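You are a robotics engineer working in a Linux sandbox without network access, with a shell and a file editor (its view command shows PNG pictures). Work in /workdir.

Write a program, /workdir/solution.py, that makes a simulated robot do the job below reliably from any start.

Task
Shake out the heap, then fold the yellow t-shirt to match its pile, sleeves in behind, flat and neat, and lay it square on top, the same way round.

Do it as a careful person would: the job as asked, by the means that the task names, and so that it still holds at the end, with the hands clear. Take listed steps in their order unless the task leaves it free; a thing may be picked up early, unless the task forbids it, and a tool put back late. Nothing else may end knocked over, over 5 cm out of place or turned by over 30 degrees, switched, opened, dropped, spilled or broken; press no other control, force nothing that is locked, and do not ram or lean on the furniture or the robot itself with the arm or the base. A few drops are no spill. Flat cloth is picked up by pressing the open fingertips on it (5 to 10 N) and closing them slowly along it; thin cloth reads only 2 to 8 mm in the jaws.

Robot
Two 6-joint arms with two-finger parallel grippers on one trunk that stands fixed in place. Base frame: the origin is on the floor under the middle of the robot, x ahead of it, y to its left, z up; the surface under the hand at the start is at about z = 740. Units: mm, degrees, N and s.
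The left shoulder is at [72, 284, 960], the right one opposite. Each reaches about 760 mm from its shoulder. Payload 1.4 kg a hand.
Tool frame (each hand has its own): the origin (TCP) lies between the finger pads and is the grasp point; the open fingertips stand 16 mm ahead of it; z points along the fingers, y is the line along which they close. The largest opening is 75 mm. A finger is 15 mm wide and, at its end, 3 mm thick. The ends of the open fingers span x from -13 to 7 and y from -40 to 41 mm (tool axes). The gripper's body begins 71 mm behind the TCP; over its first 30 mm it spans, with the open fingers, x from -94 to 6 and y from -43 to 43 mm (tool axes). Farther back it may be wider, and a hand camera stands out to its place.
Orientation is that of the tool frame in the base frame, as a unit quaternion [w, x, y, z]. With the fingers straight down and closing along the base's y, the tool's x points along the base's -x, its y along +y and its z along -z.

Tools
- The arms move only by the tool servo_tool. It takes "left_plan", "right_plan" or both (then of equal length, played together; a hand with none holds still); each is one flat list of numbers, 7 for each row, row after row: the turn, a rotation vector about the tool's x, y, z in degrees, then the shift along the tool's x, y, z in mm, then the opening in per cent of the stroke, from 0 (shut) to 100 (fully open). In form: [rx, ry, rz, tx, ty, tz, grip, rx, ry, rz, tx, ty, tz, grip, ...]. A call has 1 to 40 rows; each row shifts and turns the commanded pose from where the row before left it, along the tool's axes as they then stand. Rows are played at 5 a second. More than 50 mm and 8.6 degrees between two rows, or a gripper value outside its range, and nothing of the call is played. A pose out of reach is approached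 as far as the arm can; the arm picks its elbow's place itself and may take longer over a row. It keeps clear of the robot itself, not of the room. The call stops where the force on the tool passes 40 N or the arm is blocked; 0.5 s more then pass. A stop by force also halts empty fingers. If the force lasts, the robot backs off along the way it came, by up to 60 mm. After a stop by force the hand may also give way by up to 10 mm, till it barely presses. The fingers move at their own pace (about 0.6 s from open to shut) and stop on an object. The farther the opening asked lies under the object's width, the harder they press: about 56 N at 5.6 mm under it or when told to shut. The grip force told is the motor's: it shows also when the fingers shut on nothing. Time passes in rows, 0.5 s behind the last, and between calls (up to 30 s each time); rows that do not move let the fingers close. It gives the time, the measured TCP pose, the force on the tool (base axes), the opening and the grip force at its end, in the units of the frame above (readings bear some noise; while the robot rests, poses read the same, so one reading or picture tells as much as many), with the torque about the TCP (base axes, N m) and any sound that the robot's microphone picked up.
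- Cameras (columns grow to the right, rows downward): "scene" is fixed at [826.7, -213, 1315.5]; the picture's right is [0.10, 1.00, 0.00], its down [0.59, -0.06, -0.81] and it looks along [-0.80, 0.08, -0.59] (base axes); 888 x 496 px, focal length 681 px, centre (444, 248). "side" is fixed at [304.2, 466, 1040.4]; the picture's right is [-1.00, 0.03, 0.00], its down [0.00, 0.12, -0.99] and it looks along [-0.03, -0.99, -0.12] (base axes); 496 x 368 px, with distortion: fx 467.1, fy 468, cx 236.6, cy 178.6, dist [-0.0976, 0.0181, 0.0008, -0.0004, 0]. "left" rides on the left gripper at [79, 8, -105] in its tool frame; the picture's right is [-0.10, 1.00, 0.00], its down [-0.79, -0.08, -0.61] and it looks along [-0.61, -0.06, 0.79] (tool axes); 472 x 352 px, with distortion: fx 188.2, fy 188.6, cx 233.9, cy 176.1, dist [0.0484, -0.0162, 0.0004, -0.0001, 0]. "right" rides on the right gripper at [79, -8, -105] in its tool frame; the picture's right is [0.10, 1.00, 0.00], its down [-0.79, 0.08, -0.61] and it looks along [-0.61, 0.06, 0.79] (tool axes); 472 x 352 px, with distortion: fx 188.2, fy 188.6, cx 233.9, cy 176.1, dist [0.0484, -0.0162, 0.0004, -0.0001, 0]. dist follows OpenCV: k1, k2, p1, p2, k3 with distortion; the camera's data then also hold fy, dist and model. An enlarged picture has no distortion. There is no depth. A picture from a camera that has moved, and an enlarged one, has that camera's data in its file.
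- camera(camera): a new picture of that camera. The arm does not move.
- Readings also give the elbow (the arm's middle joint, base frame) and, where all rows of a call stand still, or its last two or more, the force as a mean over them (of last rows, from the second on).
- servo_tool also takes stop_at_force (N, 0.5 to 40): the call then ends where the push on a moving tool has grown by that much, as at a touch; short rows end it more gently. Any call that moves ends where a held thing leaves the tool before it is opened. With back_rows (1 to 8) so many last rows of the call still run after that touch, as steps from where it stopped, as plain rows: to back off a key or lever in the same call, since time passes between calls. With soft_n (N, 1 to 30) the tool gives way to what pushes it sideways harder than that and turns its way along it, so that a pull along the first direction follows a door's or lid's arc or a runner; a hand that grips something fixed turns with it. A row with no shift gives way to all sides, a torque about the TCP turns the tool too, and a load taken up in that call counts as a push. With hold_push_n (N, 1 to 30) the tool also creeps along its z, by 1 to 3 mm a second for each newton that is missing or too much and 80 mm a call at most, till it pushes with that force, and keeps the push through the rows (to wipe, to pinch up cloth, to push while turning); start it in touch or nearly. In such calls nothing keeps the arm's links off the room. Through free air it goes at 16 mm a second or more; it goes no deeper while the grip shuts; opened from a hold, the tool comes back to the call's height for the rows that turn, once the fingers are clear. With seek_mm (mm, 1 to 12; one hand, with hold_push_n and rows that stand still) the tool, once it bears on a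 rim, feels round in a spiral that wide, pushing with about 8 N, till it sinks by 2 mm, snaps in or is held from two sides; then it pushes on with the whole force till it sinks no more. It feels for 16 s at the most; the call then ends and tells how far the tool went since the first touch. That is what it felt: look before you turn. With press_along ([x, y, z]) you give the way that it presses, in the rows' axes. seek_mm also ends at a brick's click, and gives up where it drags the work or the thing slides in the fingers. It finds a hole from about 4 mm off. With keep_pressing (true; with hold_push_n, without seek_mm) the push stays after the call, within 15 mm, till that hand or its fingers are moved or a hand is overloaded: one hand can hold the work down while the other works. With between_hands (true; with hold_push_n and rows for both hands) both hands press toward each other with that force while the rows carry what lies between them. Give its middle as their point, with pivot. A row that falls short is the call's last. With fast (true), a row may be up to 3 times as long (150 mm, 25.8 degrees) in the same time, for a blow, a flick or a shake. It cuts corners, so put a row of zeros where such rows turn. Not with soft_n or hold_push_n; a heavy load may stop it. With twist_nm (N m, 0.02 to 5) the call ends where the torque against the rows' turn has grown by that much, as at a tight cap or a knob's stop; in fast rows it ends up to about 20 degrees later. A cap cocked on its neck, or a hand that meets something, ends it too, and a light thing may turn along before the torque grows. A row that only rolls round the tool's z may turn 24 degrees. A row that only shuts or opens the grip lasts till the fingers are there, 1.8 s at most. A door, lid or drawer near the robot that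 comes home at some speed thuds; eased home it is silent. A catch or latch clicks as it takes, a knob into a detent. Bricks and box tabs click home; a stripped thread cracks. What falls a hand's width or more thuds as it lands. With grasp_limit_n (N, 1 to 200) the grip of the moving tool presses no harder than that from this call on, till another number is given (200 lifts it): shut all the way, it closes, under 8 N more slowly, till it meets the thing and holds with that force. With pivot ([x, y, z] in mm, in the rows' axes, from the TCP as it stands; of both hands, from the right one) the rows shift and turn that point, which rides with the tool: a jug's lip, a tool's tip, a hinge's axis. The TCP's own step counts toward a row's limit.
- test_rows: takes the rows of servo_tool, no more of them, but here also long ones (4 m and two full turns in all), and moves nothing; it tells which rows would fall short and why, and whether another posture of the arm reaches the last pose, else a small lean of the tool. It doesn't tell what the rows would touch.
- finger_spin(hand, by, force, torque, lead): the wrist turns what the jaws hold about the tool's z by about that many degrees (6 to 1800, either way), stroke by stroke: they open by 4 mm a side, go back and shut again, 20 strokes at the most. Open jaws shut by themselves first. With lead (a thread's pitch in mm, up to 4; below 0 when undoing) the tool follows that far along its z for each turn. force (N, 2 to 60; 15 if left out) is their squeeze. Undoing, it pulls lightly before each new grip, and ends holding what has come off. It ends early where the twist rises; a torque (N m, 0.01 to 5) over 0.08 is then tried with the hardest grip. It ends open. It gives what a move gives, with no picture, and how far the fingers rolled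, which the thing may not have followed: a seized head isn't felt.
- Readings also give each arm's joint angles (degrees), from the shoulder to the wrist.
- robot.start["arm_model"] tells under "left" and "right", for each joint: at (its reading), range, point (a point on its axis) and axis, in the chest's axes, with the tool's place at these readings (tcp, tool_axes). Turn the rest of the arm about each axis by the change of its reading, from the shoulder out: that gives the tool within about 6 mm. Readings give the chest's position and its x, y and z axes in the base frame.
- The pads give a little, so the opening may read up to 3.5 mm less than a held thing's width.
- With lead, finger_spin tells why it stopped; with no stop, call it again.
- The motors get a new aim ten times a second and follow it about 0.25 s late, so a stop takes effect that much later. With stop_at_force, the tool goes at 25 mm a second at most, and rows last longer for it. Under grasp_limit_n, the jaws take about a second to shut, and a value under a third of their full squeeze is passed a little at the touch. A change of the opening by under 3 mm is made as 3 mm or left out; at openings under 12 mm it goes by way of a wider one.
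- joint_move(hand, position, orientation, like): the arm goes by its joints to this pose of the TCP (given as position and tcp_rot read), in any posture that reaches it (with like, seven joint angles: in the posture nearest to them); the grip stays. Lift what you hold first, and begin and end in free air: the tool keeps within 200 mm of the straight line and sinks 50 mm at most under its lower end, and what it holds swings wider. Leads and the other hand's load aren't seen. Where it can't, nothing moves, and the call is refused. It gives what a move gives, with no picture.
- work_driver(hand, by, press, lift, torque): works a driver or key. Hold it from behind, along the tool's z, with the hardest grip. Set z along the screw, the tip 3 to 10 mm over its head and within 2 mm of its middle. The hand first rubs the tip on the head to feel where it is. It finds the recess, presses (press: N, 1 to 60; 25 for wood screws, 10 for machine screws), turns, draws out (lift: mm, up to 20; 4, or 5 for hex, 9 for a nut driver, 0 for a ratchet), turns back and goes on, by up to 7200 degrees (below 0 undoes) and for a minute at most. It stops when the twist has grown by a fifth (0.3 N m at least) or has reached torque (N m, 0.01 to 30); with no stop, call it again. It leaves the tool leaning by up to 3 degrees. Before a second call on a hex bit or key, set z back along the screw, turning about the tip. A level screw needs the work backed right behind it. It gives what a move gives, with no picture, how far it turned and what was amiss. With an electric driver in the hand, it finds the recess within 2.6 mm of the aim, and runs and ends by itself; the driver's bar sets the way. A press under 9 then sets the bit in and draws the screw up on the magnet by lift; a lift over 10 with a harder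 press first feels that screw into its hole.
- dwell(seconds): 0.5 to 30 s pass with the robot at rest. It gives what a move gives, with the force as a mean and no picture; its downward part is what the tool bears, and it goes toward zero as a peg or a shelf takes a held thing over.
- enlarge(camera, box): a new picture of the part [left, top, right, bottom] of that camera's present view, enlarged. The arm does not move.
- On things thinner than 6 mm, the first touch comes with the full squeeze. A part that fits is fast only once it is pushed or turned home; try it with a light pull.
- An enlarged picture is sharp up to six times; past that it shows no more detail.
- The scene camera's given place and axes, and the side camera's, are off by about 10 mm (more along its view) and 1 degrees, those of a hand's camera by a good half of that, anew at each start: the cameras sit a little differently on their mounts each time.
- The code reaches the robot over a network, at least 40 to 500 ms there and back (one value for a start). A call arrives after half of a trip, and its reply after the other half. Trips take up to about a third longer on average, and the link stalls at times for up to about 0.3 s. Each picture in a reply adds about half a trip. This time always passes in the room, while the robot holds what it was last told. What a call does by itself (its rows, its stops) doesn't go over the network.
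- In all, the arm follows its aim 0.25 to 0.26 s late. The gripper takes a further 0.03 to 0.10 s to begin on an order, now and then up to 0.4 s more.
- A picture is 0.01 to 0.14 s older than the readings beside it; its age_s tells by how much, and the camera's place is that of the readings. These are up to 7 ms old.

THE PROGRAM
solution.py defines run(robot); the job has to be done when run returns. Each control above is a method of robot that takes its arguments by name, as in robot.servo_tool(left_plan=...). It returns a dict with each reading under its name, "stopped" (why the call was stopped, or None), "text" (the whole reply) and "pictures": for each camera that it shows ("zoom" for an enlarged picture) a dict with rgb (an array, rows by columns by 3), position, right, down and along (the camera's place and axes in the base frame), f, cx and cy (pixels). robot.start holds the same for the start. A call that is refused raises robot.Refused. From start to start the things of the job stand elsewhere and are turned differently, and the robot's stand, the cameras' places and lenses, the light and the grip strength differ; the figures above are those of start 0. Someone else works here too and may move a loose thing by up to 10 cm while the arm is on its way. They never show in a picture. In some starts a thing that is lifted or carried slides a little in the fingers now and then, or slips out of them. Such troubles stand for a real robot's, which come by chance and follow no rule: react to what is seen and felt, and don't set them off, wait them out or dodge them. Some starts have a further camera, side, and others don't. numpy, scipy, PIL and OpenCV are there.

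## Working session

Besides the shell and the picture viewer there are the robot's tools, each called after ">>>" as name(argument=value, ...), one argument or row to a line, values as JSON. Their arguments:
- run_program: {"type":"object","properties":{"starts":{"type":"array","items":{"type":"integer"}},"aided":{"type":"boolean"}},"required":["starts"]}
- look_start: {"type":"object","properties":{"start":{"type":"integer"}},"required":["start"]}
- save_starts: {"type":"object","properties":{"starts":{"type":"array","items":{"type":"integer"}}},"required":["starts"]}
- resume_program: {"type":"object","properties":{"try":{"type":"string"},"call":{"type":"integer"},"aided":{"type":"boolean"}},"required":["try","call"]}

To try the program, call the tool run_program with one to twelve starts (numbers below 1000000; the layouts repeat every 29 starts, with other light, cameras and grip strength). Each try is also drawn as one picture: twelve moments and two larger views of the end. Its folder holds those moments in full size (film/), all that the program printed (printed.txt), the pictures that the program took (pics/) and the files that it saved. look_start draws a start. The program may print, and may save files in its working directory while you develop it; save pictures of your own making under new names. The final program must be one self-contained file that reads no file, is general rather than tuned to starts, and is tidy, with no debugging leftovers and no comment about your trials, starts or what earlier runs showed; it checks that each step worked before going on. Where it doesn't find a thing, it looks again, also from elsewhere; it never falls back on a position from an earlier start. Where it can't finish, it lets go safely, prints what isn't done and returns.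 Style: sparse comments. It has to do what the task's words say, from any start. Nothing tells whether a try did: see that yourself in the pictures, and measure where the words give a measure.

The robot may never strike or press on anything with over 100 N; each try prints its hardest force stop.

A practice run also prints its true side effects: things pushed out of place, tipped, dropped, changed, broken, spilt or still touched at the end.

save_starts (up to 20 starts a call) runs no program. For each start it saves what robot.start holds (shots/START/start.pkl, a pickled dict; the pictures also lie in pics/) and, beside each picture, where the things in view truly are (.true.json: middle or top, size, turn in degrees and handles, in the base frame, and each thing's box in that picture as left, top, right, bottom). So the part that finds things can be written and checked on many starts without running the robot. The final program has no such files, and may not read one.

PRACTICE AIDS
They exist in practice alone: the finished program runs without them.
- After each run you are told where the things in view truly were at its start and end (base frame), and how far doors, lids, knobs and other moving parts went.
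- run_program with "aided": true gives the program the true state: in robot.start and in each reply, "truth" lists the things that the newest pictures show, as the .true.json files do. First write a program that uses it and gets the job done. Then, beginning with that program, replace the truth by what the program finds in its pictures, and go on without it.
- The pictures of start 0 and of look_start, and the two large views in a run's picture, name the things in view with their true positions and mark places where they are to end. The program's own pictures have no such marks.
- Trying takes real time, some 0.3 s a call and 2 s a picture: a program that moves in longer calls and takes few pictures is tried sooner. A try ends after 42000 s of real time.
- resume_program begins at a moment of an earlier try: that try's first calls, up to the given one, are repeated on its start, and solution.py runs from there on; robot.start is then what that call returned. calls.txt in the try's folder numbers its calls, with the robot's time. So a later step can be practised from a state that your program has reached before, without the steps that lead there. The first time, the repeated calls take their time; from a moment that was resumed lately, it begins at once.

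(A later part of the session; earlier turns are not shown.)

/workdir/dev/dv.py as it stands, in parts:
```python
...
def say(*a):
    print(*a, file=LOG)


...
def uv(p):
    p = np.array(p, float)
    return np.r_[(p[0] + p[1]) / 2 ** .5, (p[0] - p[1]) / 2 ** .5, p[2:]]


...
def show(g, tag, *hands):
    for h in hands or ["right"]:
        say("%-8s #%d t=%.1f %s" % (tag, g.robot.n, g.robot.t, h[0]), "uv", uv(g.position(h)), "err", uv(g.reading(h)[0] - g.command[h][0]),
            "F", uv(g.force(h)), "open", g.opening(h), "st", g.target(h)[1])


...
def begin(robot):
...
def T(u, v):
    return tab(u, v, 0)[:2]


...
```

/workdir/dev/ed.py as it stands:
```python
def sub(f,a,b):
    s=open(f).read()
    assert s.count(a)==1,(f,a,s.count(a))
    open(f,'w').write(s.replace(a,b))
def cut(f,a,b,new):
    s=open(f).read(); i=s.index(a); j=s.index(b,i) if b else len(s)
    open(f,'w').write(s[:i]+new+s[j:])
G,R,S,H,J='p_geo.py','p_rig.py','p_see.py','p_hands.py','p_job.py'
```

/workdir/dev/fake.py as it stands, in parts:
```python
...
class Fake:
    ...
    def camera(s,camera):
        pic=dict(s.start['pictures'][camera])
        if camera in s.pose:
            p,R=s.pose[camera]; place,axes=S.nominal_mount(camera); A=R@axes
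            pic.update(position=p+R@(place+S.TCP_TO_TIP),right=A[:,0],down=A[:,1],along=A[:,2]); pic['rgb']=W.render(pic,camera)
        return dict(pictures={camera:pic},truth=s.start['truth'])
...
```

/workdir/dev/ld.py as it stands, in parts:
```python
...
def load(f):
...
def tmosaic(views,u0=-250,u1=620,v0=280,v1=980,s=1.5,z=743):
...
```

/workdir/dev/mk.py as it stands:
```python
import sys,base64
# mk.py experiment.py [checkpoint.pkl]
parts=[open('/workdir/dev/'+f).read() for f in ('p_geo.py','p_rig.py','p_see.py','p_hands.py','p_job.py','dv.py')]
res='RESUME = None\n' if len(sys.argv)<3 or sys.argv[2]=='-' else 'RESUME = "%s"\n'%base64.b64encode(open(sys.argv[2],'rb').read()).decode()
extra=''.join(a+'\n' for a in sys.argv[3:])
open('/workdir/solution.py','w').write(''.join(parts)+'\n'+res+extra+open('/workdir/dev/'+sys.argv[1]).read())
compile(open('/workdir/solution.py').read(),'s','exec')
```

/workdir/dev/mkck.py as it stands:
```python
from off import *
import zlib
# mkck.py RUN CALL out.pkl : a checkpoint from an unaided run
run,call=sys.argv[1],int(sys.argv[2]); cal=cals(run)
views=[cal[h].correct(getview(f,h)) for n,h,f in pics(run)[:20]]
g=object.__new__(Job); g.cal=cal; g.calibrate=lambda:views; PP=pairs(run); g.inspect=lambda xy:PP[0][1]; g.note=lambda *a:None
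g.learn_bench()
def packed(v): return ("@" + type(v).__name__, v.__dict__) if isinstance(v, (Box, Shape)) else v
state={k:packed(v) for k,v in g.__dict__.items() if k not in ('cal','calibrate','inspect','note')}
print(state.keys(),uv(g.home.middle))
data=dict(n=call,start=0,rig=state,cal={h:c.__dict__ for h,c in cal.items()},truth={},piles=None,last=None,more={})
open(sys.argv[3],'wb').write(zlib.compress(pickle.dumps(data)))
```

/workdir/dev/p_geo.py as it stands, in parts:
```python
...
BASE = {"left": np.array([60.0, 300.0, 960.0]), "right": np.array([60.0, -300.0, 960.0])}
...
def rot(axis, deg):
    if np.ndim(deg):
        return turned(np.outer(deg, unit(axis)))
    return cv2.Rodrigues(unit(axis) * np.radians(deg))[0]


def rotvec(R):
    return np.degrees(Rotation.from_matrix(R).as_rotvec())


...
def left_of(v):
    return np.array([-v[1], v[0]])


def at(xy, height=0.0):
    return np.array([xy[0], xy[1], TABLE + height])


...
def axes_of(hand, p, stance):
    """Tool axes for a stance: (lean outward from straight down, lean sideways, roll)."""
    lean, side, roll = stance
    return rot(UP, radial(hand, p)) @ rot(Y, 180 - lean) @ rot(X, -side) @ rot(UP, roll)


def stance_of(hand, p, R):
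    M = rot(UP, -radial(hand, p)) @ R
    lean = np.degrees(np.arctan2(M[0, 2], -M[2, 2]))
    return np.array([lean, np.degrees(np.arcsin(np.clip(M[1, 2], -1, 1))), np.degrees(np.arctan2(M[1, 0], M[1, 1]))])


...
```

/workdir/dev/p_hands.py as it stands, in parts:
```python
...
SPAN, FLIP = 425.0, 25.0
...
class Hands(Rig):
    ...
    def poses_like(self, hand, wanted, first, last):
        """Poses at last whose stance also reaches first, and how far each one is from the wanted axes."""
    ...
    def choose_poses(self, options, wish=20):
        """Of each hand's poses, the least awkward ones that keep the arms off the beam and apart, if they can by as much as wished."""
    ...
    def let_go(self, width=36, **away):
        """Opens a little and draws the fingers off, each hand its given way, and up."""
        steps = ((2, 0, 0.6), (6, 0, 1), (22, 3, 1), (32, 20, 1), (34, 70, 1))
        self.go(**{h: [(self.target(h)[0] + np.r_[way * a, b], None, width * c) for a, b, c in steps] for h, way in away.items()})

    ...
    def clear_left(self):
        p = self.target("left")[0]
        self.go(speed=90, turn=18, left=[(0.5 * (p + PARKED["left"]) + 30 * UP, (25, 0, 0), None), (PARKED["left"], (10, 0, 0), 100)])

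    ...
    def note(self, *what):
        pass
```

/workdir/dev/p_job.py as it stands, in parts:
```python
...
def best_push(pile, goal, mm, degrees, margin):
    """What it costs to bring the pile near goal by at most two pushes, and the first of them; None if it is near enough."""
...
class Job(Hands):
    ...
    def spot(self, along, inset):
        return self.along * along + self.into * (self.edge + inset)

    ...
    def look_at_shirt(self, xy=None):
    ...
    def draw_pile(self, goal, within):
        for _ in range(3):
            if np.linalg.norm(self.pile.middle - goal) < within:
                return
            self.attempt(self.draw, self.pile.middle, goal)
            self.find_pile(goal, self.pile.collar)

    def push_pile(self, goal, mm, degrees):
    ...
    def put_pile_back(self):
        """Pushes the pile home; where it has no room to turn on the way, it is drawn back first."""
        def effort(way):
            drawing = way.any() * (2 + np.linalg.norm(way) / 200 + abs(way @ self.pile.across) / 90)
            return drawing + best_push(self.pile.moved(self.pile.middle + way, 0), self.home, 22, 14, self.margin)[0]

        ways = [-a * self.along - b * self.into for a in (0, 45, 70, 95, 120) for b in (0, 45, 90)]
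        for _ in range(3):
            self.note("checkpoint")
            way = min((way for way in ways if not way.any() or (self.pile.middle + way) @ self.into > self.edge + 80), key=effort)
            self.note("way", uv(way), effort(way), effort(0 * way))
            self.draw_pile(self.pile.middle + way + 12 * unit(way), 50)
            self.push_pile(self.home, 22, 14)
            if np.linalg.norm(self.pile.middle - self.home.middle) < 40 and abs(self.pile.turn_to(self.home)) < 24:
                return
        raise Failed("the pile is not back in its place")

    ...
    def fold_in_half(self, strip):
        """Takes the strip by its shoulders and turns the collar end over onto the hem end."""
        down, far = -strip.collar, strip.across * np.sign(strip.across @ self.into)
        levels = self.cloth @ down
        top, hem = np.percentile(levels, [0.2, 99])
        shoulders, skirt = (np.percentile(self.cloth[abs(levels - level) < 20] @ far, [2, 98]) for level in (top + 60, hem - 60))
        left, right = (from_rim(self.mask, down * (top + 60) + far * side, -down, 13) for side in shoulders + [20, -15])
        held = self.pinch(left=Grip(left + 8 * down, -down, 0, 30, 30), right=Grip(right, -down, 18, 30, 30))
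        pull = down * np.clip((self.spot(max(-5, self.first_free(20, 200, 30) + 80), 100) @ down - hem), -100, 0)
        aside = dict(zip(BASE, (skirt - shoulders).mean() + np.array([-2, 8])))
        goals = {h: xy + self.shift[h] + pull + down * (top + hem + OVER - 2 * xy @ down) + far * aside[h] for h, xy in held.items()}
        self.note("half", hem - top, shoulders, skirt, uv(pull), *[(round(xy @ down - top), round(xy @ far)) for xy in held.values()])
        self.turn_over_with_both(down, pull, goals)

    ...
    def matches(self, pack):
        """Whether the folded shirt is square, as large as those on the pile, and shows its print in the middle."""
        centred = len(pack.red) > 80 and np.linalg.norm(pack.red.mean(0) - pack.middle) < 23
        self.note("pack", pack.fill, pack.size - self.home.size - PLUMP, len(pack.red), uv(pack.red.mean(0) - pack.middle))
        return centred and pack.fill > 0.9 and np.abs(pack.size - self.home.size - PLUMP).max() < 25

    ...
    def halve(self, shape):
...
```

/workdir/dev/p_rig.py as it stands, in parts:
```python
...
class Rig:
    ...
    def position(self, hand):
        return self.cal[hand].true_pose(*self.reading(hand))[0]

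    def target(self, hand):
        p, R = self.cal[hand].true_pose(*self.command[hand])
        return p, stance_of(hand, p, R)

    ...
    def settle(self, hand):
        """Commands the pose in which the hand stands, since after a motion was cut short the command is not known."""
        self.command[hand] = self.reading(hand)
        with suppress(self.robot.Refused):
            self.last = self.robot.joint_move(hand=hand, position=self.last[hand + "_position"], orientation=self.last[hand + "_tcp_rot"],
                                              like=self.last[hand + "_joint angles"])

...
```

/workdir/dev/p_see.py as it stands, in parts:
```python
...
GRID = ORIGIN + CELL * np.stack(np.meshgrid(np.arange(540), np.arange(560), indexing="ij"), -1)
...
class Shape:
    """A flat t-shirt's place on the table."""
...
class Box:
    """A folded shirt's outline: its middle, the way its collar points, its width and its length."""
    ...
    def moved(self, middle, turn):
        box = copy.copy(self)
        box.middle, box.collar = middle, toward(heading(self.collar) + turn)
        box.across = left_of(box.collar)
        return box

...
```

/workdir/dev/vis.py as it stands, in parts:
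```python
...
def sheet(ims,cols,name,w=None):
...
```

View /workdir/v/a.jpg

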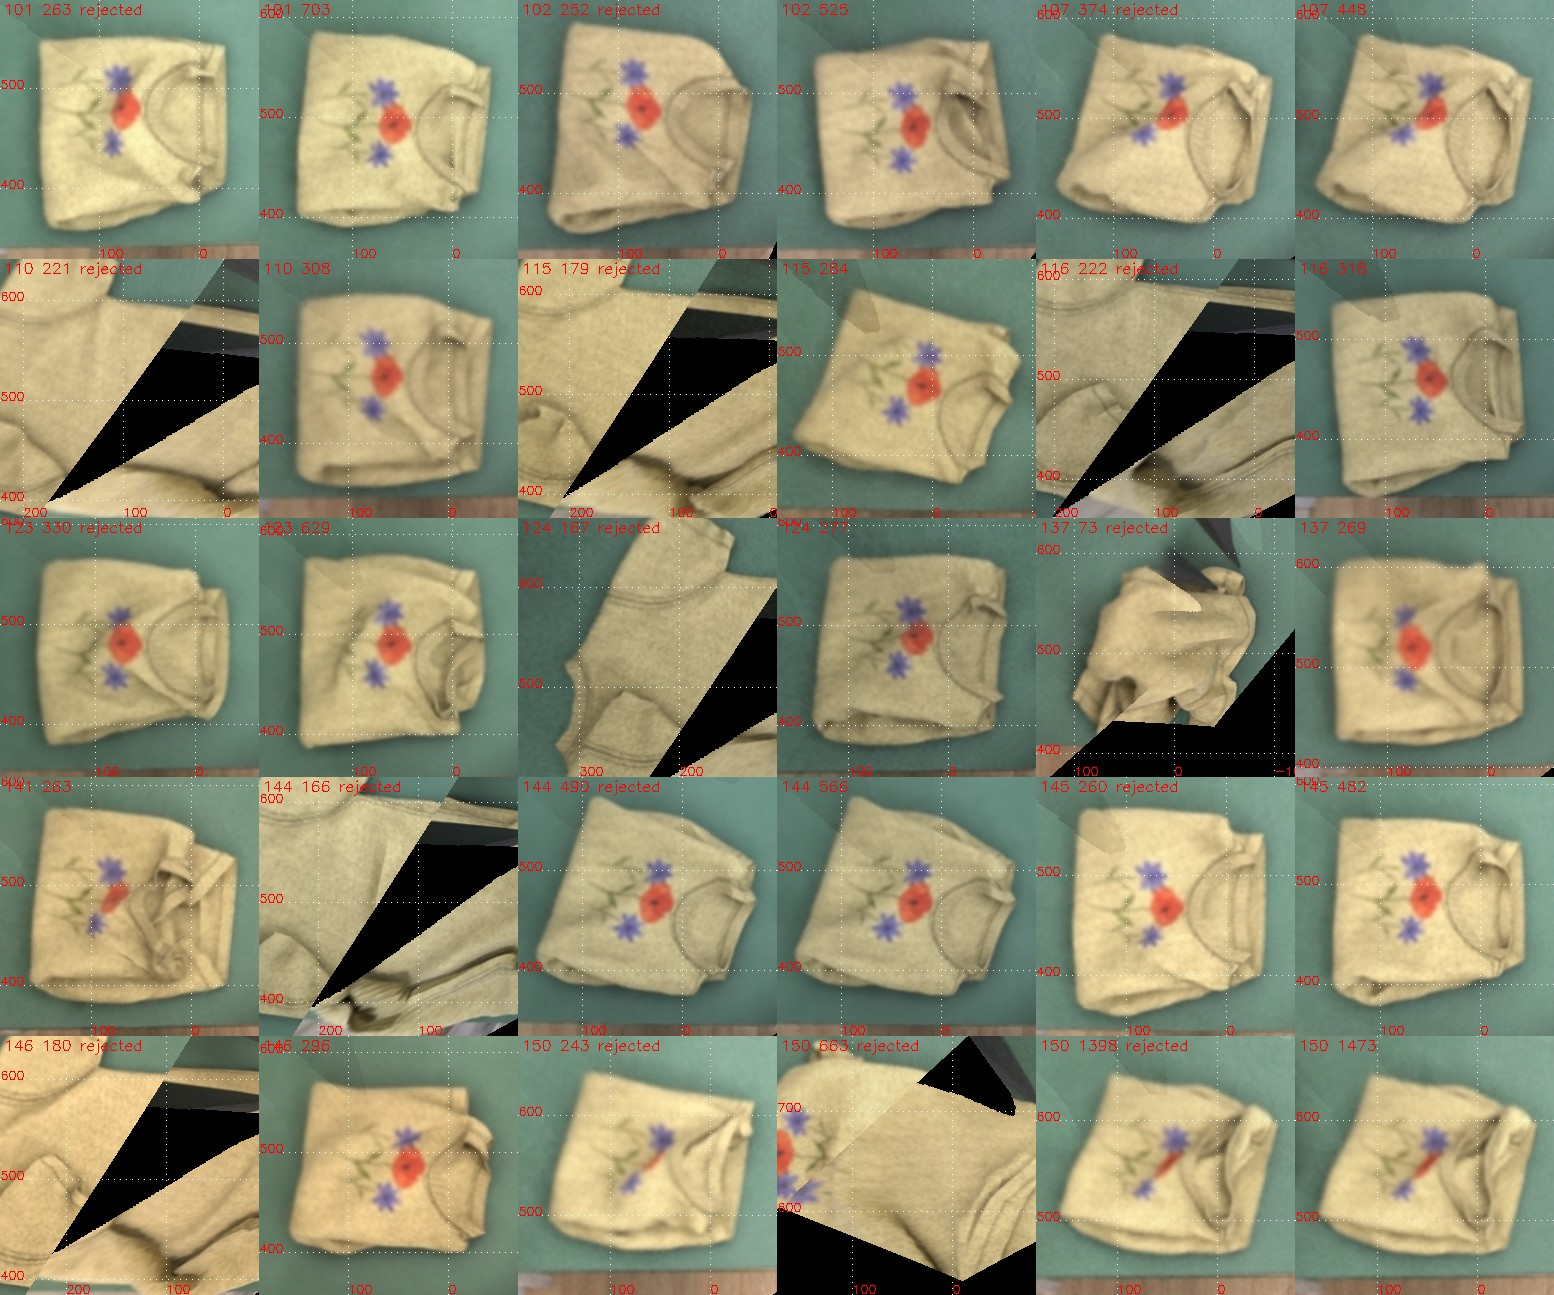

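View /workdir/runs/094_start141/film.png

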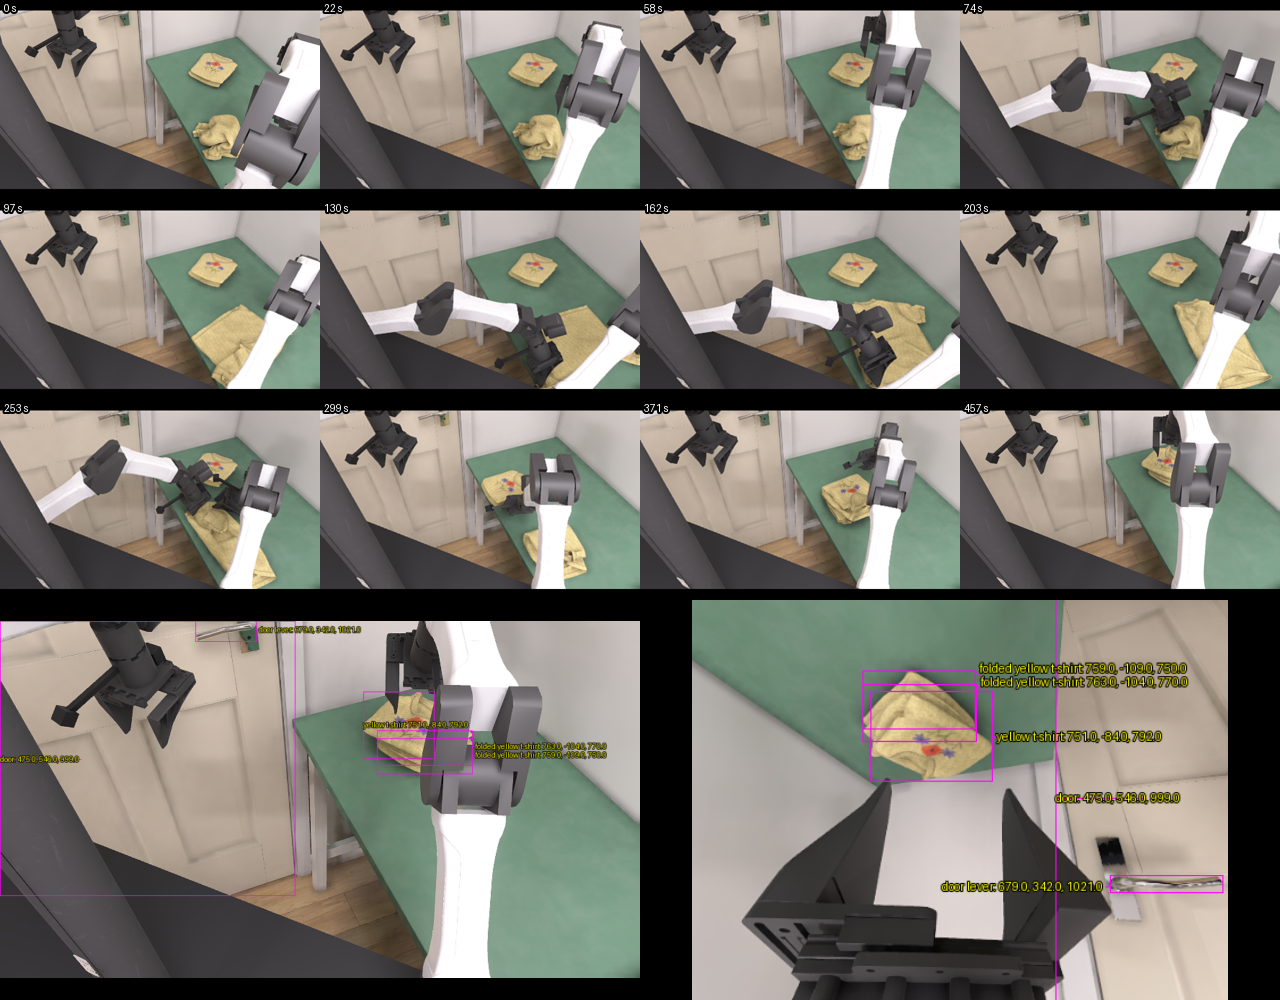

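```bash
cd /workdir/dev && python3 - <<'EOF'
from ed import *
sub(J,'''"""Whether the folded shirt is square, as large as those on the pile, and shows its print in the middle."""
        centred = len(pack.red) > 80 and''','''"""Whether the folded shirt is square, as large as those on the pile, and shows its print uncreased in the middle."""
        centred = len(pack.red) > 0.7 * len(self.home.red) and''')
sub(J,'''        def effort(way):
            drawing = way.any() * (2 + np.linalg.norm(way) / 200 + abs(way @ self.pile.across) / 90)
            return drawing + best_push(self.pile.moved(self.pile.middle + way, 0), self.home, 22, 14, self.margin)[0]
''','''        def effort(way):
            drawing = way.any() * (2 + np.linalg.norm(way) / 200 + abs(way @ self.pile.across) / 90)
            return drawing + best_push(self.pile.moved(self.pile.middle + way, 0), self.home, mm, degrees, self.margin)[0]
''')
sub(J,'''        for _ in range(3):
            self.note("checkpoint")
            way = min(''','''        for mm, degrees in ((22, 14), (19, 11), (17, 9)):
            self.note("checkpoint")
            way = min(''')
sub(J,'self.push_pile(self.home, 22, 14)','self.push_pile(self.home, mm, degrees)')
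EOF
python3 mkck.py 094_start150 188 /tmp/c150.pkl; sed -n 183,196p ../runs/094_start150/calls.txt
cat > e74.py <<'EOF'


_go = Rig.go
def go(g, speed=60.0, turn=12.0, guard=None, **paths):
    if len(paths) < 2 or not g.slow:
        return _go(g, speed, turn, guard, **paths)
    n = len(paths["right"])
    for a, b in ([(0, 2), (2, 4), (4, 6), (6, 8)] if n == 8 else [(0, 2), (2, 4), (4, 5)]):
        _go(g, speed, turn, guard, **{h: p[a:b] for h, p in paths.items()})
        say("   wanted", *[uv(p[b - 1][0]) for p in paths.values()])
        show(g, "step", *BASE)
        g.robot.camera(camera="scene")
Rig.go = go
_tb = Hands.turn_over_with_both
def tb(g, *a):
    g.robot.camera(camera="scene")
    g.slow = SLOW
    _tb(g, *a)
    g.slow = False
Hands.turn_over_with_both = tb
def run(robot):
    g, _ = begin(robot)
    g.slow = False
    g.settle("left")
    g.pile = g.home
    g.pile.mask = g.pile.mask & (GRID @ g.along > 400)
    g.look_at_shirt(T(110, 550))
    strip = Box(g.mask, T(-1, 0))
    g.note("box", strip)
    pack = g.halve(Shape(strip.middle, strip.collar))
    g.matches(pack)
EOF
python3 mk.py e74.py /tmp/c150.pkl 'SLOW = True'
```

```text
dict_keys(['front', 'into', 'along', 'edge', 'margin', 'mask', 'middle', 'clutter', 'pile', 'home']) [456.1 588.3]
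183 230.2 s servo_tool
184 231.6 s servo_tool
185 232.4 s servo_tool
186 235.5 s servo_tool
187 237.2 s servo_tool
188 238.2 s servo_tool
189 240.2 s servo_tool
190 240.5 s camera
191 241.8 s servo_tool
192 241.9 s camera
193 243.2 s servo_tool
194 243.3 s camera
195 247.0 s servo_tool
196 247.1 s camera
```

>>> resume_program(
  try="094_start150",
  call=188,
  aided=true,
)

```text
start 150: the program ran to its end; ended at 282 s after 46 calls; force stops 0; side effects: none; picture: runs/095_start150/film.png
truly, at the start (base frame, mm): yellow t-shirt middle [434.0, -351.0, 773.0], its own corners (two of the hem, then the upper outer ends) [[509.0, -405.0, 750.0], [469.0, -331.0, 741.0], [424.0, -248.0, 745.0], [402.0, -441.0, 741.0]], the middle of its top edge [346.0, -320.0, 745.0], 21% lying open; steel pot middle [233.0, -573.0, 768.0], turned 135.0 degrees; brass sieve middle [171.0, -614.0, 764.0], turned 135.0 degrees
truly, at the end (base frame, mm): yellow t-shirt middle [445.0, -348.0, 755.0], its own corners (two of the hem, then the upper outer ends) [[390.0, -420.0, 747.0], [395.0, -367.0, 752.0], [451.0, -396.0, 762.0], [410.0, -309.0, 749.0]], the middle of its top edge [389.0, -406.0, 765.0], 25% lying open; door middle [511.0, 440.0, 999.0], turned to 0.0 degrees (shut 0.0, open 100.0); steel pot middle [233.0, -573.0, 768.0], turned 135.0 degrees; door lever middle [715.0, 236.0, 1021.0], turned to -0.0 degrees (shut 0.0, open 40.0)
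truly, parts that move: door turns from 0 (shut) to 100 (open) degrees: 0 at the start, 0 to 0 on the way, 0 at the end; door lever turns from 0 (shut) to 40 (open) degrees: -0 at the start, -0 to -0 on the way, -0 at the end
```

```bash
cd /workdir/dev && cat ../runs/095_start150/log.txt; cat > sn.py <<'EOF'
from ld import *
r='/workdir/runs/'+sys.argv[1]
fs=sorted(glob.glob(r+'/pics/*_scene.png'),key=lambda f:int(f.split('/')[-1].split('_')[0]))
ims=[cv2.resize(cv2.imread(f)[...,::-1],(532,298),interpolation=cv2.INTER_AREA) for f in fs if not f.endswith('000_scene.png')]
d=load(sorted(glob.glob(r+'/v*_find.pkl'))[-1]); im,pt=tmosaic(d['views'],-200,332,400,698,1,760); ims.append(im[:298,:532])
sheet(ims,3,'a')
EOF
python3 sn.py 095_start150
```

```text
== shirt #196 t=245 real 583 top 780.0 open 0.48
    box [109. 547.] theta 182 [157. 385.] fill 0.99
    aim left [0. 3.] 0.97 [ 0.  4. -0.]
    aim right [3. 6.] 0.97 [-0. -3. -4.]
pressed  #200 t=250.9 l uv [287. 508. 749.] err [ 3. 20. 31.] F [-1.  1.  4.] open 25.9 st [ 44. -13.  14.]
pressed  #200 t=250.9 r uv [292. 616. 745.] err [ 6.  8. 24.] F [ 0. -0.  8.] open 67.8 st [24. -3.  8.]
closed   #201 t=252.4 l uv [282. 508. 749.] err [ 8. 25. 33.] F [-0.  1.  4.] open 0.0 st [ 44. -13.  14.]
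closed   #201 t=252.4 r uv [292. 617. 745.] err [ 8. 10. 27.] F [-1. -3.  9.] open 2.9 st [24. -3.  8.]
pinched  #202 t=253.2 l uv [276. 501. 761.] err [2. 1. 4.] F [-0. -4.  0.] open 0.0 st [ 44. -13.  14.]
pinched  #202 t=253.2 r uv [290. 614. 755.] err [-5. -1. -0.] F [-2. -1. -1.] open 2.9 st [24. -3.  8.]
    aim left [ 4. 13.] 0.97 [-3.  1. -9.]
pressed  #205 t=256.7 l uv [284. 519. 750.] err [-2. 21. 32.] F [0. 1. 2.] open 25.9 st [ 47. -13.  14.]
closed   #206 t=258.1 l uv [277. 517. 750.] err [ 2. 24. 35.] F [0. 2. 4.] open 1.9 st [ 47. -13.  14.]
pinched  #207 t=259.0 l uv [278. 510. 763.] err [2. 1. 6.] F [-0. -1.  1.] open 1.9 st [ 47. -13.  14.]
    half 383.75 [470. 620.] [469. 619.] [79.  2.] (32, 490) (15, 601)
   wanted [341. 512. 802.] [353. 616. 802.]
step     #209 t=261.0 l uv [339. 508. 790.] err [ -2.  -4. -12.] F [ 0.  0. -0.] open 1.9 st [ 52. -13.  14.]
step     #209 t=261.0 r uv [352. 618. 804.] err [-1.  2.  2.] F [ 3.  2. -1.] open 2.9 st [34. -3.  8.]
   wanted [172. 501. 866.] [168. 615. 876.]
step     #211 t=263.2 l uv [171. 501. 856.] err [ -0.   0. -10.] F [0. 2. 0.] open 1.9 st [56. -2. 13.]
step     #211 t=263.2 r uv [168. 613. 870.] err [-0. -2. -6.] F [ 1.  2. -0.] open 2.9 st [33. 11.  4.]
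   wanted [ 39. 492. 813.] [ 24. 614. 818.]
step     #213 t=265.4 l uv [ 39. 491. 818.] err [ 0. -1.  5.] F [-0. -0.  1.] open 1.9 st [63.  7. 13.]
step     #213 t=265.4 r uv [ 26. 609. 816.] err [ 2. -5. -2.] F [-0.  1.  1.] open 2.9 st [39. 22.  1.]
   wanted [ 16. 491. 760.] [ -1. 614. 760.]
step     #215 t=266.9 l uv [ 15. 493. 770.] err [-1.  2. 10.] F [ 2. -2.  2.] open 1.9 st [64.  8. 13.]
step     #215 t=266.9 r uv [  4. 611. 764.] err [ 4. -3.  4.] F [0. 0. 2.] open 2.9 st [40. 24.  0.]
halved   #216 t=266.9 l uv [ 15. 493. 770.] err [-1.  2. 10.] F [ 2. -2.  2.] open 1.9 st [64.  8. 13.]
halved   #216 t=266.9 r uv [  4. 611. 764.] err [ 4. -3.  4.] F [0. 0. 2.] open 2.9 st [40. 24.  0.]
   wanted [  5. 490. 760.] [-12. 614. 760.]
step     #217 t=268.2 l uv [  5. 493. 767.] err [0. 2. 7.] F [ 1. -3.  1.] open 19.8 st [64.  8. 13.]
step     #217 t=268.2 r uv [ -9. 615. 763.] err [3. 1. 3.] F [ 1. -0.  0.] open 18.9 st [40. 24.  0.]
   wanted [-42. 489. 780.] [-58. 612. 780.]
step     #219 t=269.4 l uv [-41. 491. 788.] err [1. 2. 8.] F [ 1. -3.  2.] open 19.8 st [64.  8. 13.]
step     #219 t=269.4 r uv [-57. 613. 778.] err [ 1.  1. -2.] F [1. 1. 0.] open 18.9 st [40. 24.  0.]
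   wanted [-45. 489. 830.] [-62. 612. 830.]
step     #221 t=270.4 l uv [-42. 485. 808.] err [  3.  -4. -22.] F [ 1.  0. -1.] open 19.8 st [64.  8. 13.]
step     #221 t=270.4 r uv [-63. 610. 826.] err [-1. -3. -4.] F [ 1.  0. -0.] open 18.9 st [40. 24.  0.]
== shirt #230 t=278 real 876 top 787.0 open 0.25
== find #234 t=281 real 878 top 787.0 open 0.25 (455, 604, 89) (460, 599, 91)
    box [ 67. 549.] theta 195 [169. 182.] fill 0.95
    pack 0.95 [-7. -9.] 41 [-17.   9.]
```

View /workdir/v/a.jpg

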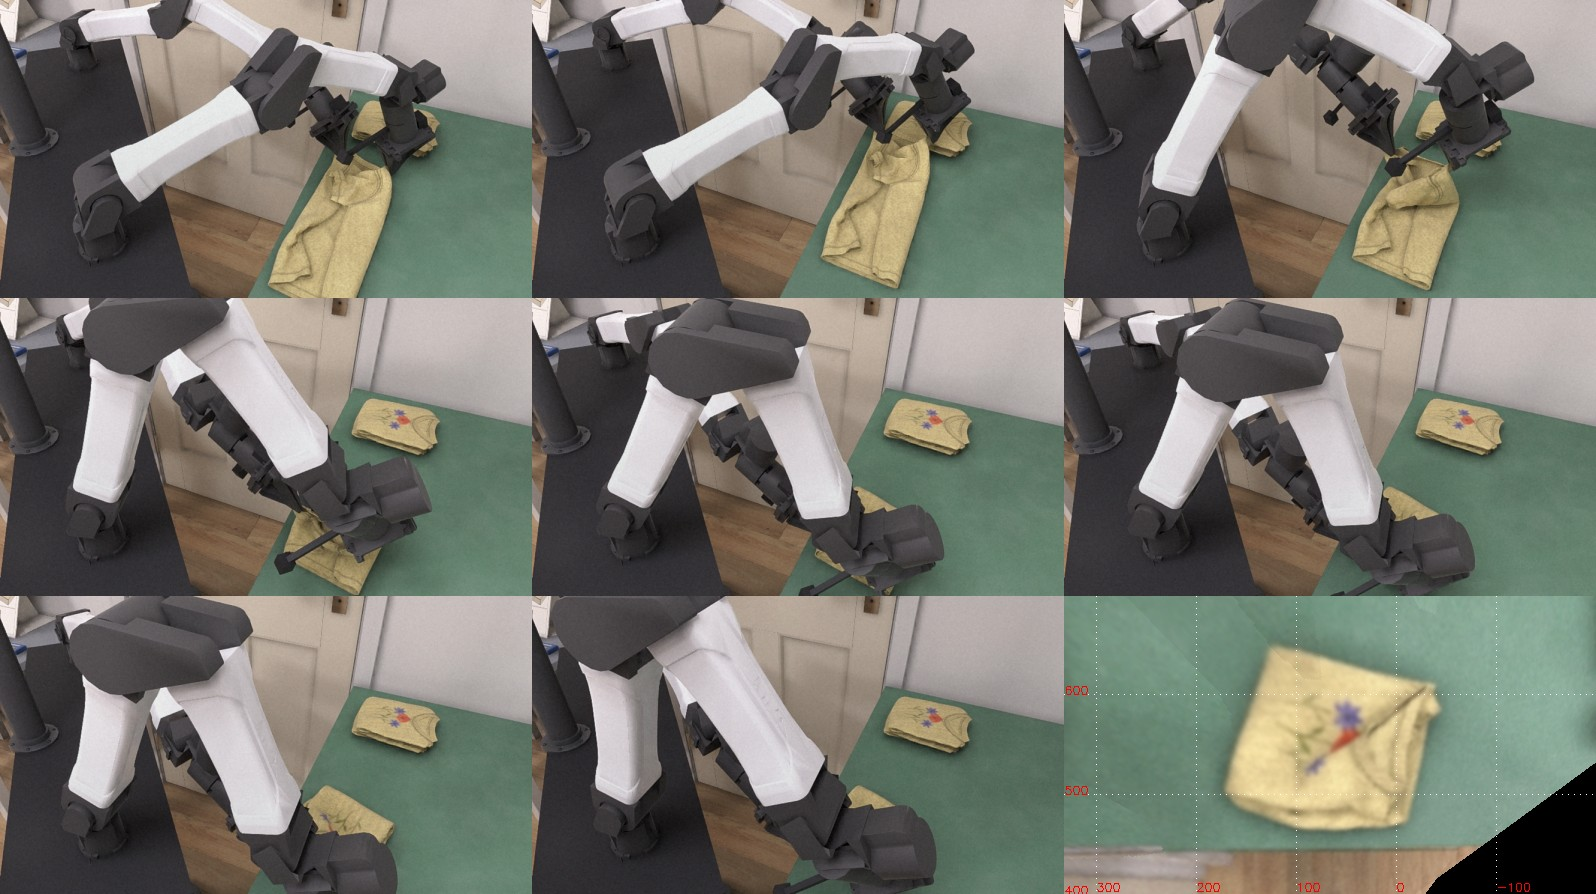

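```bash
cd /workdir/dev && cat > skew.py <<'EOF'
import glob,re,numpy as np
num=lambda s:[float(x) for x in re.findall(r'-?\d+\.?\d*',s)]
np.set_printoptions(precision=2,suppress=True,linewidth=200)
D=[]
for f in sorted(glob.glob('/workdir/runs/0[6-9]*/log.txt')):
    if int(f[14:17])<67: continue
    L=open(f).read().split('\n')
    for i,l in enumerate(L):
        if not l.startswith('    half '): continue
        j=max(k for k in range(i) if L[k].startswith('    box')); strip=num(L[j])
        k=next((k for k in range(i,min(len(L),i+40)) if L[k].startswith('    pack')),None)
        if k is None: continue
        pack=num(L[k-1]); red=num(L[k])
        P={h:[x for x in L[j:i] if x.startswith('pressed') and ' %s uv'%h in x] for h in 'lr'}
        r=[np.array(num(x)) for x in re.findall(r'\[(.*?)\]',P['r'][-1])]; op=float(re.search(r'open ([\d.]+)',P['r'][-1])[1])
        lf=[np.array(num(x)) for x in re.findall(r'\[(.*?)\]',P['l'][-1])]
        h=num(l)
        D.append((int(f.split('start')[1].split('/')[0]),pack[2]-strip[2],strip[2],op,r[3][2],lf[3][2],len(P['l']),len(P['r']),h[5],h[7],h[9],h[8]-h[1],h[2]-h[10],red[3],red[4],red[5],pack[3]-strip[3],pack[4],pack[5]))
D=np.array(D); D=D[np.argsort(D[:,1])]
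print('start lay rot stripθ open rollR rollL nL nR pull depthL depthR insL insR red redu redv dW len fill')
for d in D: print('%3d %2d'%(d[0],d[0]%29),*['%5.0f'%x for x in d[1:-1]],d[-1])
np.save('/tmp/skew.npy',D)
EOF
python3 skew.py
```

```text
start lay rot stripθ open rollR rollL nL nR pull depthL depthR insL insR red redu redv dW len fill
 51 22  -189   359    34   100     2     1     2    73    33    33    19    30   234   -10     9    10   186 0.95
 58  0  -187   359    38    97     1     1     1    66    32    26    19    28   230     4     5    16   186 0.92
 78 20  -186   359    40    95     0     1     1    77    33    38    20    30   185    -8    -3    15   184 0.95
 54 25  -183   356    38  -103    -1     1     1    81    31    44    27    21   131     5     0    10   193 0.97
 52 23  -180   358    37    96    -0     1     1    72    32    32    22    29   198    -5     5    13   188 0.94
 75 17  -179   359    38    89     1     1     2    75    34    47    20    27   236    -5    -2    14   185 0.95
 61  3  -179   357    36    95    -2     2     1    78    35    33    13    32   242    -1    17    19   186 0.93
 74 16  -177   357    39    97    -4     1     1   100    36    23    23    23   234    -8     8    18   190 0.94
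 68 10  -176   356    26    13     3     1     1    83    40    30    22    15   162    18     1    18   196 0.9
 77 19  -174   354    54    11     2     1     1    87    27    41    21     3   136     4     9    18   194 0.93
 83 25  -174   357    39   100    -0     1     1    83    30    43    27    34   214     2   -11     8   192 0.93
 63  5  -173   358    26    11    12     2     1    68    29    31    23    10   122     1     8    15   188 0.95
 56 27  -173   357    41   107    -1     1     1    76    37    27    18    31   166    -7     4     8   187 0.94
 62  4  -173   359    37   104     1     1     1    72    44    29    22    33   235    -7    10    12   182 0.94
 53 24  -171   358    41   102     0     1     1    79    32    39    21    35   201    -9    -5    16   188 0.93
 68 10  -169   357    26     6     5     1     1    68    43    34    23    15   218     9     2    13   188 0.91
150  5    13   182    68     8    14     2     1    79    32    15    20    19    41   -17     9    12   182 0.95
 80 22   177     0    41   100     3     1     1    72    35    33    18    29   191     0    13    13   188 0.92
 72 14   178     0    39    98     2     1     2    73    33    43    18    34   181    -7     9    10   181 0.95
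 70 12   182     2    38    91     3     1     1    82    39    34    25    24   174     0    14    15   195 0.94
 85 27   186     0    47    17     7     1     2    73    36    33    19     4   177     4     9    14   189 0.92
 64  6   187     1    41   101     1     2     1    97    32    31    20    30   193   -18    11    10   200 0.92
 79 21   192     0    54     9     6     2     1    90    36    32    20     1   244    -4     3     8   188 0.97
 60  2   199     2    35   108     4     1     1    71    28    24    15    30   174     2    -2     7   190 0.96
 66  8   199     3    38   108     8     1     2    43    39    43    17    34   196    -6    -8    11   185 0.96
 59  1   202     6    40   108    10     1     1    39    32    42    18    30   198   -12    -1    12   181 0.97
```

```bash
cd /workdir/dev && python3 - <<'EOF'
from ed import *
sub(J,'''        aside = dict(zip(BASE, (skirt - shoulders).mean() + np.array([-2, 8])))
''','''        held = {h: xy + down * max(0, top + 32 - xy @ down) for h, xy in held.items()}
        aside = dict(zip(BASE, (skirt - shoulders).mean() + np.array([-2, 8])))
''')
EOF
python3 mk.py e74.py /tmp/c150.pkl 'SLOW = False'
```

```text
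(no output)
```

>>> resume_program(
  try="094_start150",
  call=188,
  aided=true,
)

```text
start 150: the program ran to its end; ended at 277 s after 34 calls; force stops 0; side effects: none; picture: runs/096_start150/film.png
truly, at the start (base frame, mm): yellow t-shirt middle [434.0, -351.0, 773.0], its own corners (two of the hem, then the upper outer ends) [[509.0, -405.0, 750.0], [469.0, -331.0, 741.0], [424.0, -248.0, 745.0], [402.0, -441.0, 741.0]], the middle of its top edge [346.0, -320.0, 745.0], 21% lying open; steel pot middle [233.0, -573.0, 768.0], turned 135.0 degrees; brass sieve middle [171.0, -614.0, 764.0], turned 135.0 degrees
truly, at the end (base frame, mm): yellow t-shirt middle [448.0, -341.0, 755.0], its own corners (two of the hem, then the upper outer ends) [[389.0, -417.0, 747.0], [400.0, -364.0, 756.0], [464.0, -391.0, 764.0], [418.0, -302.0, 751.0]], the middle of its top edge [401.0, -398.0, 763.0], 24% lying open; door middle [511.0, 440.0, 999.0], turned to 0.0 degrees (shut 0.0, open 100.0); steel pot middle [233.0, -573.0, 768.0], turned 135.0 degrees; door lever middle [715.0, 236.0, 1021.0], turned to -0.0 degrees (shut 0.0, open 40.0)
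truly, parts that move: door turns from 0 (shut) to 100 (open) degrees: 0 at the start, 0 to 0 on the way, 0 at the end; door lever turns from 0 (shut) to 40 (open) degrees: -0 at the start, -0 to -0 on the way, -0 at the end
```

```bash
cd /workdir/dev && cat ../runs/096_start150/log.txt; python3 sn.py 096_start150
```

```text
== shirt #196 t=245 real 6 top 780.0 open 0.48
    box [109. 548.] theta 182 [156. 386.] fill 0.99
    aim left [0. 3.] 0.97 [ 1.  4. -0.]
    aim right [3. 6.] 0.96 [-2. -3. -7.]
pressed  #200 t=250.8 l uv [286. 508. 749.] err [ 3. 19. 31.] F [-1.  0.  5.] open 25.9 st [ 44. -13.  14.]
pressed  #200 t=250.8 r uv [293. 618. 745.] err [ 7.  9. 24.] F [0. 0. 7.] open 67.8 st [24. -3.  8.]
closed   #201 t=252.3 l uv [280. 507. 749.] err [ 7. 24. 33.] F [-0.  1.  3.] open 0.0 st [ 44. -13.  14.]
closed   #201 t=252.3 r uv [294. 618. 745.] err [ 9. 10. 27.] F [-2. -2.  9.] open 2.6 st [24. -3.  8.]
pinched  #202 t=253.1 l uv [276. 500. 758.] err [ 3. -0.  1.] F [-0. -5.  0.] open 0.0 st [ 44. -13.  14.]
pinched  #202 t=253.1 r uv [291. 616. 756.] err [-5. -0.  1.] F [-2. -1. -1.] open 2.6 st [24. -3.  8.]
    aim left [ 6. 11.] 0.96 [ -5.   0. -13.]
pressed  #205 t=256.6 l uv [287. 520. 750.] err [-1. 23. 32.] F [0. 1. 4.] open 25.9 st [ 47. -13.  14.]
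closed   #206 t=258.1 l uv [281. 516. 749.] err [ 4. 24. 34.] F [0. 0. 4.] open 1.9 st [ 47. -13.  14.]
pinched  #207 t=258.9 l uv [281. 510. 761.] err [2. 1. 4.] F [ 0. -4.  0.] open 1.9 st [ 47. -13.  14.]
    half 383.83 [470. 620.] [469. 619.] [79.  2.] (32, 491) (32, 603)
halved   #209 t=263.9 l uv [ 18. 494. 767.] err [2. 2. 7.] F [ 2. -3.  1.] open 1.9 st [64.  8. 13.]
halved   #209 t=263.9 r uv [ 20. 617. 764.] err [4. 1. 4.] F [ 0. -0.  2.] open 2.6 st [40. 24.  0.]
== shirt #218 t=273 real 254 top 786.0 open 0.24
== find #222 t=276 real 257 top 786.0 open 0.24 (455, 604, 89)
    box [ 71. 545.] theta 194 [169. 189.] fill 0.95
    pack 0.95 [-8. -2.] 2 [-6. 18.]
```

View /workdir/v/a.jpg

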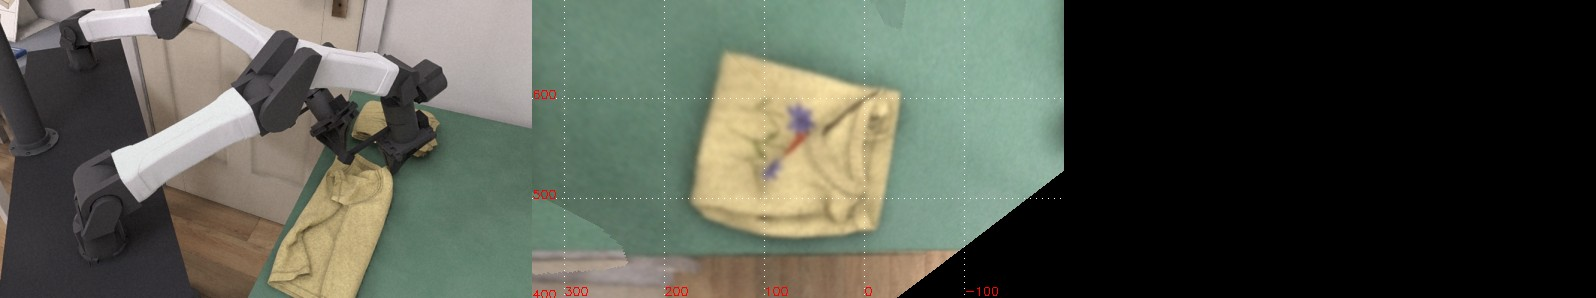

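```bash
cd /workdir/dev && python3 - <<'EOF'
from ed import *
sub(J,'''        held = {h: xy + down * max(0, top + 32 - xy @ down) for h, xy in held.items()}
''','')
EOF
cat > e75.py <<'EOF'


def turn_over_with_both(self, down, pull, goals):
    flip = rot(np.r_[left_of(down), 0], FLIP)
    ends = self.choose_poses({h: self.poses_like(h, flip @ axes_of(h, *self.target(h)), at(goals[h], 20), at(goals[h] + 62 * down, 40)) for h in BASE})
    paths = {}
    for h, (end, R) in ends.items():
        start, stance = self.position(h)[:2] + pull, self.target(h)[1]
        way, change = goals[h] - start, stance_of(h, end, R) - stance
        say("   turn", h, uv(rotvec(axes_of(h, at(goals[h], 20), stance + change) @ axes_of(h, *self.target(h)).T)))
        up = RAISE * (h == "left")
        paths[h] = [(at(start + 16 * down - back, 62 + up), None, None) for back in (pull, 0)]
        for a in np.radians([65, 95, 125, 150, 168, 180]):
            share = (1 - np.cos(a)) / 2
            paths[h].append((at(start + way * share - BOW * np.sin(a) * self.into, 20 + (0.37 * way @ down - 20 + up) * np.sin(a)), stance + change * share, None))
    self.go(speed=32, **paths)
    self.note("halved", *BASE)
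    self.let_go(26, left=1.8 * down, right=1.8 * down)
    self.clear_left()
Hands.turn_over_with_both = turn_over_with_both
def run(robot):
    g, _ = begin(robot)
    g.settle("left")
    g.pile = g.home
    g.pile.mask = g.pile.mask & (GRID @ g.along > 400)
    g.look_at_shirt(g.spot(110, 105))
    strip = Box(g.mask, T(-1, 0))
    g.note("box", strip)
    pack = g.halve(Shape(strip.middle, strip.collar))
    g.matches(pack)
EOF
python3 mk.py e75.py /tmp/c150.pkl 'RAISE, BOW = 20, 0'
```

```text
(no output)
```

>>> resume_program(
  try="094_start150",
  call=188,
  aided=true,
)

```text
start 150: the program ran to its end; ended at 277 s after 33 calls; force stops 0; side effects: none; picture: runs/097_start150/film.png
truly, at the start (base frame, mm): yellow t-shirt middle [434.0, -351.0, 773.0], its own corners (two of the hem, then the upper outer ends) [[509.0, -405.0, 750.0], [469.0, -331.0, 741.0], [424.0, -248.0, 745.0], [402.0, -441.0, 741.0]], the middle of its top edge [346.0, -320.0, 745.0], 21% lying open; steel pot middle [233.0, -573.0, 768.0], turned 135.0 degrees; brass sieve middle [171.0, -614.0, 764.0], turned 135.0 degrees
truly, at the end (base frame, mm): yellow t-shirt middle [441.0, -345.0, 756.0], its own corners (two of the hem, then the upper outer ends) [[394.0, -413.0, 746.0], [398.0, -360.0, 754.0], [451.0, -401.0, 763.0], [434.0, -326.0, 745.0]], the middle of its top edge [372.0, -415.0, 760.0], 24% lying open; door middle [511.0, 440.0, 999.0], turned to 0.0 degrees (shut 0.0, open 100.0); steel pot middle [233.0, -573.0, 768.0], turned 135.0 degrees; door lever middle [715.0, 236.0, 1021.0], turned to -0.0 degrees (shut 0.0, open 40.0)
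truly, parts that move: door turns from 0 (shut) to 100 (open) degrees: 0 at the start, 0 to 0 on the way, 0 at the end; door lever turns from 0 (shut) to 40 (open) degrees: -0 at the start, -0 to -0 on the way, -0 at the end
```

```bash
cd /workdir/dev && python3 mk.py e75.py /tmp/c150.pkl 'RAISE, BOW = 10, 25'
```

```text
(no output)
```

>>> resume_program(
  try="094_start150",
  call=188,
  aided=true,
)

```text
start 150: the program ran to its end; ended at 277 s after 33 calls; force stops 0; side effects: none; picture: runs/098_start150/film.png
truly, at the start (base frame, mm): yellow t-shirt middle [434.0, -351.0, 773.0], its own corners (two of the hem, then the upper outer ends) [[509.0, -405.0, 750.0], [469.0, -331.0, 741.0], [424.0, -248.0, 745.0], [402.0, -441.0, 741.0]], the middle of its top edge [346.0, -320.0, 745.0], 21% lying open; steel pot middle [233.0, -573.0, 768.0], turned 135.0 degrees; brass sieve middle [171.0, -614.0, 764.0], turned 135.0 degrees
truly, at the end (base frame, mm): yellow t-shirt middle [439.0, -353.0, 755.0], its own corners (two of the hem, then the upper outer ends) [[396.0, -428.0, 747.0], [404.0, -380.0, 752.0], [445.0, -406.0, 761.0], [403.0, -310.0, 751.0]], the middle of its top edge [364.0, -412.0, 743.0], 25% lying open; door middle [511.0, 440.0, 999.0], turned to 0.0 degrees (shut 0.0, open 100.0); steel pot middle [233.0, -573.0, 768.0], turned 135.0 degrees; door lever middle [715.0, 236.0, 1021.0], turned to -0.0 degrees (shut 0.0, open 40.0)
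truly, parts that move: door turns from 0 (shut) to 100 (open) degrees: 0 at the start, 0 to 0 on the way, 0 at the end; door lever turns from 0 (shut) to 40 (open) degrees: -0 at the start, -0 to -0 on the way, -0 at the end
```

```bash
cd /workdir/dev && ls ../runs | tail -4; cat > pk.py <<'EOF'
from ld import *
ims=[]
for r in sorted(glob.glob('/workdir/runs/'+sys.argv[1])):
    print(r[14:]); print(''.join(open(r+'/log.txt').readlines()[-9:]))
    d=load(sorted(glob.glob(r+'/v*_find.pkl'))[-1]); im,pt=tmosaic(d['views'],-90,230,370,690,1,760); cv2.putText(im,r[14:],(3,14),0,.5,(255,0,0),1); ims.append(im)
sheet(ims,4,'a')
EOF
python3 pk.py '09[7-9]_start150'
```

```text
095_start150
096_start150
097_start150
098_start150
097_start150
    half 384.09 [470. 620.] [470. 619.] [79.  2.] (32, 492) (17, 602)
   turn left [-18.   9.  -4.]
   turn right [-1. 26. -5.]
halved   #208 t=264.2 l uv [ 13. 495. 768.] err [-1.  4.  9.] F [ 1. -1.  1.] open 1.9 st [64.  8. 13.]
halved   #208 t=264.2 r uv [  6. 618. 765.] err [4. 3. 5.] F [ 1. -1.  1.] open 2.9 st [40. 24.  0.]
== shirt #217 t=274 real 205 top 790.0 open 0.24
== find #221 t=277 real 208 top 790.0 open 0.24 (455, 604, 89) (460, 599, 91)
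    box [ 65. 544.] theta 193 [174. 185.] fill 0.94
    pack 0.94 [-3. -7.] 155 [-14.  14.]

098_start150
    half 384.09 [470. 620.] [470. 619.] [79.  2.] (32, 492) (17, 602)
   turn left [-18.   9.  -4.]
   turn right [-1. 26. -5.]
halved   #208 t=264.0 l uv [ 13. 495. 768.] err [-0.  4.  8.] F [ 2. -2.  2.] open 1.9 st [64.  8. 13.]
halved   #208 t=264.0 r uv [  5. 614. 763.] err [ 4. -1.  3.] F [ 1. -1.  1.] open 2.9 st [40. 24.  0.]
== shirt #217 t=273 real 146 top 781.0 open 0.25
== find #221 t=276 real 148 top 781.0 open 0.25 (455, 604, 89) (460, 599, 91)
    box [ 55. 553.] theta 188 [163. 192.] fill 0.92
    pack 0.92 [-13.   1.] 121 [-10.  -0.]
```

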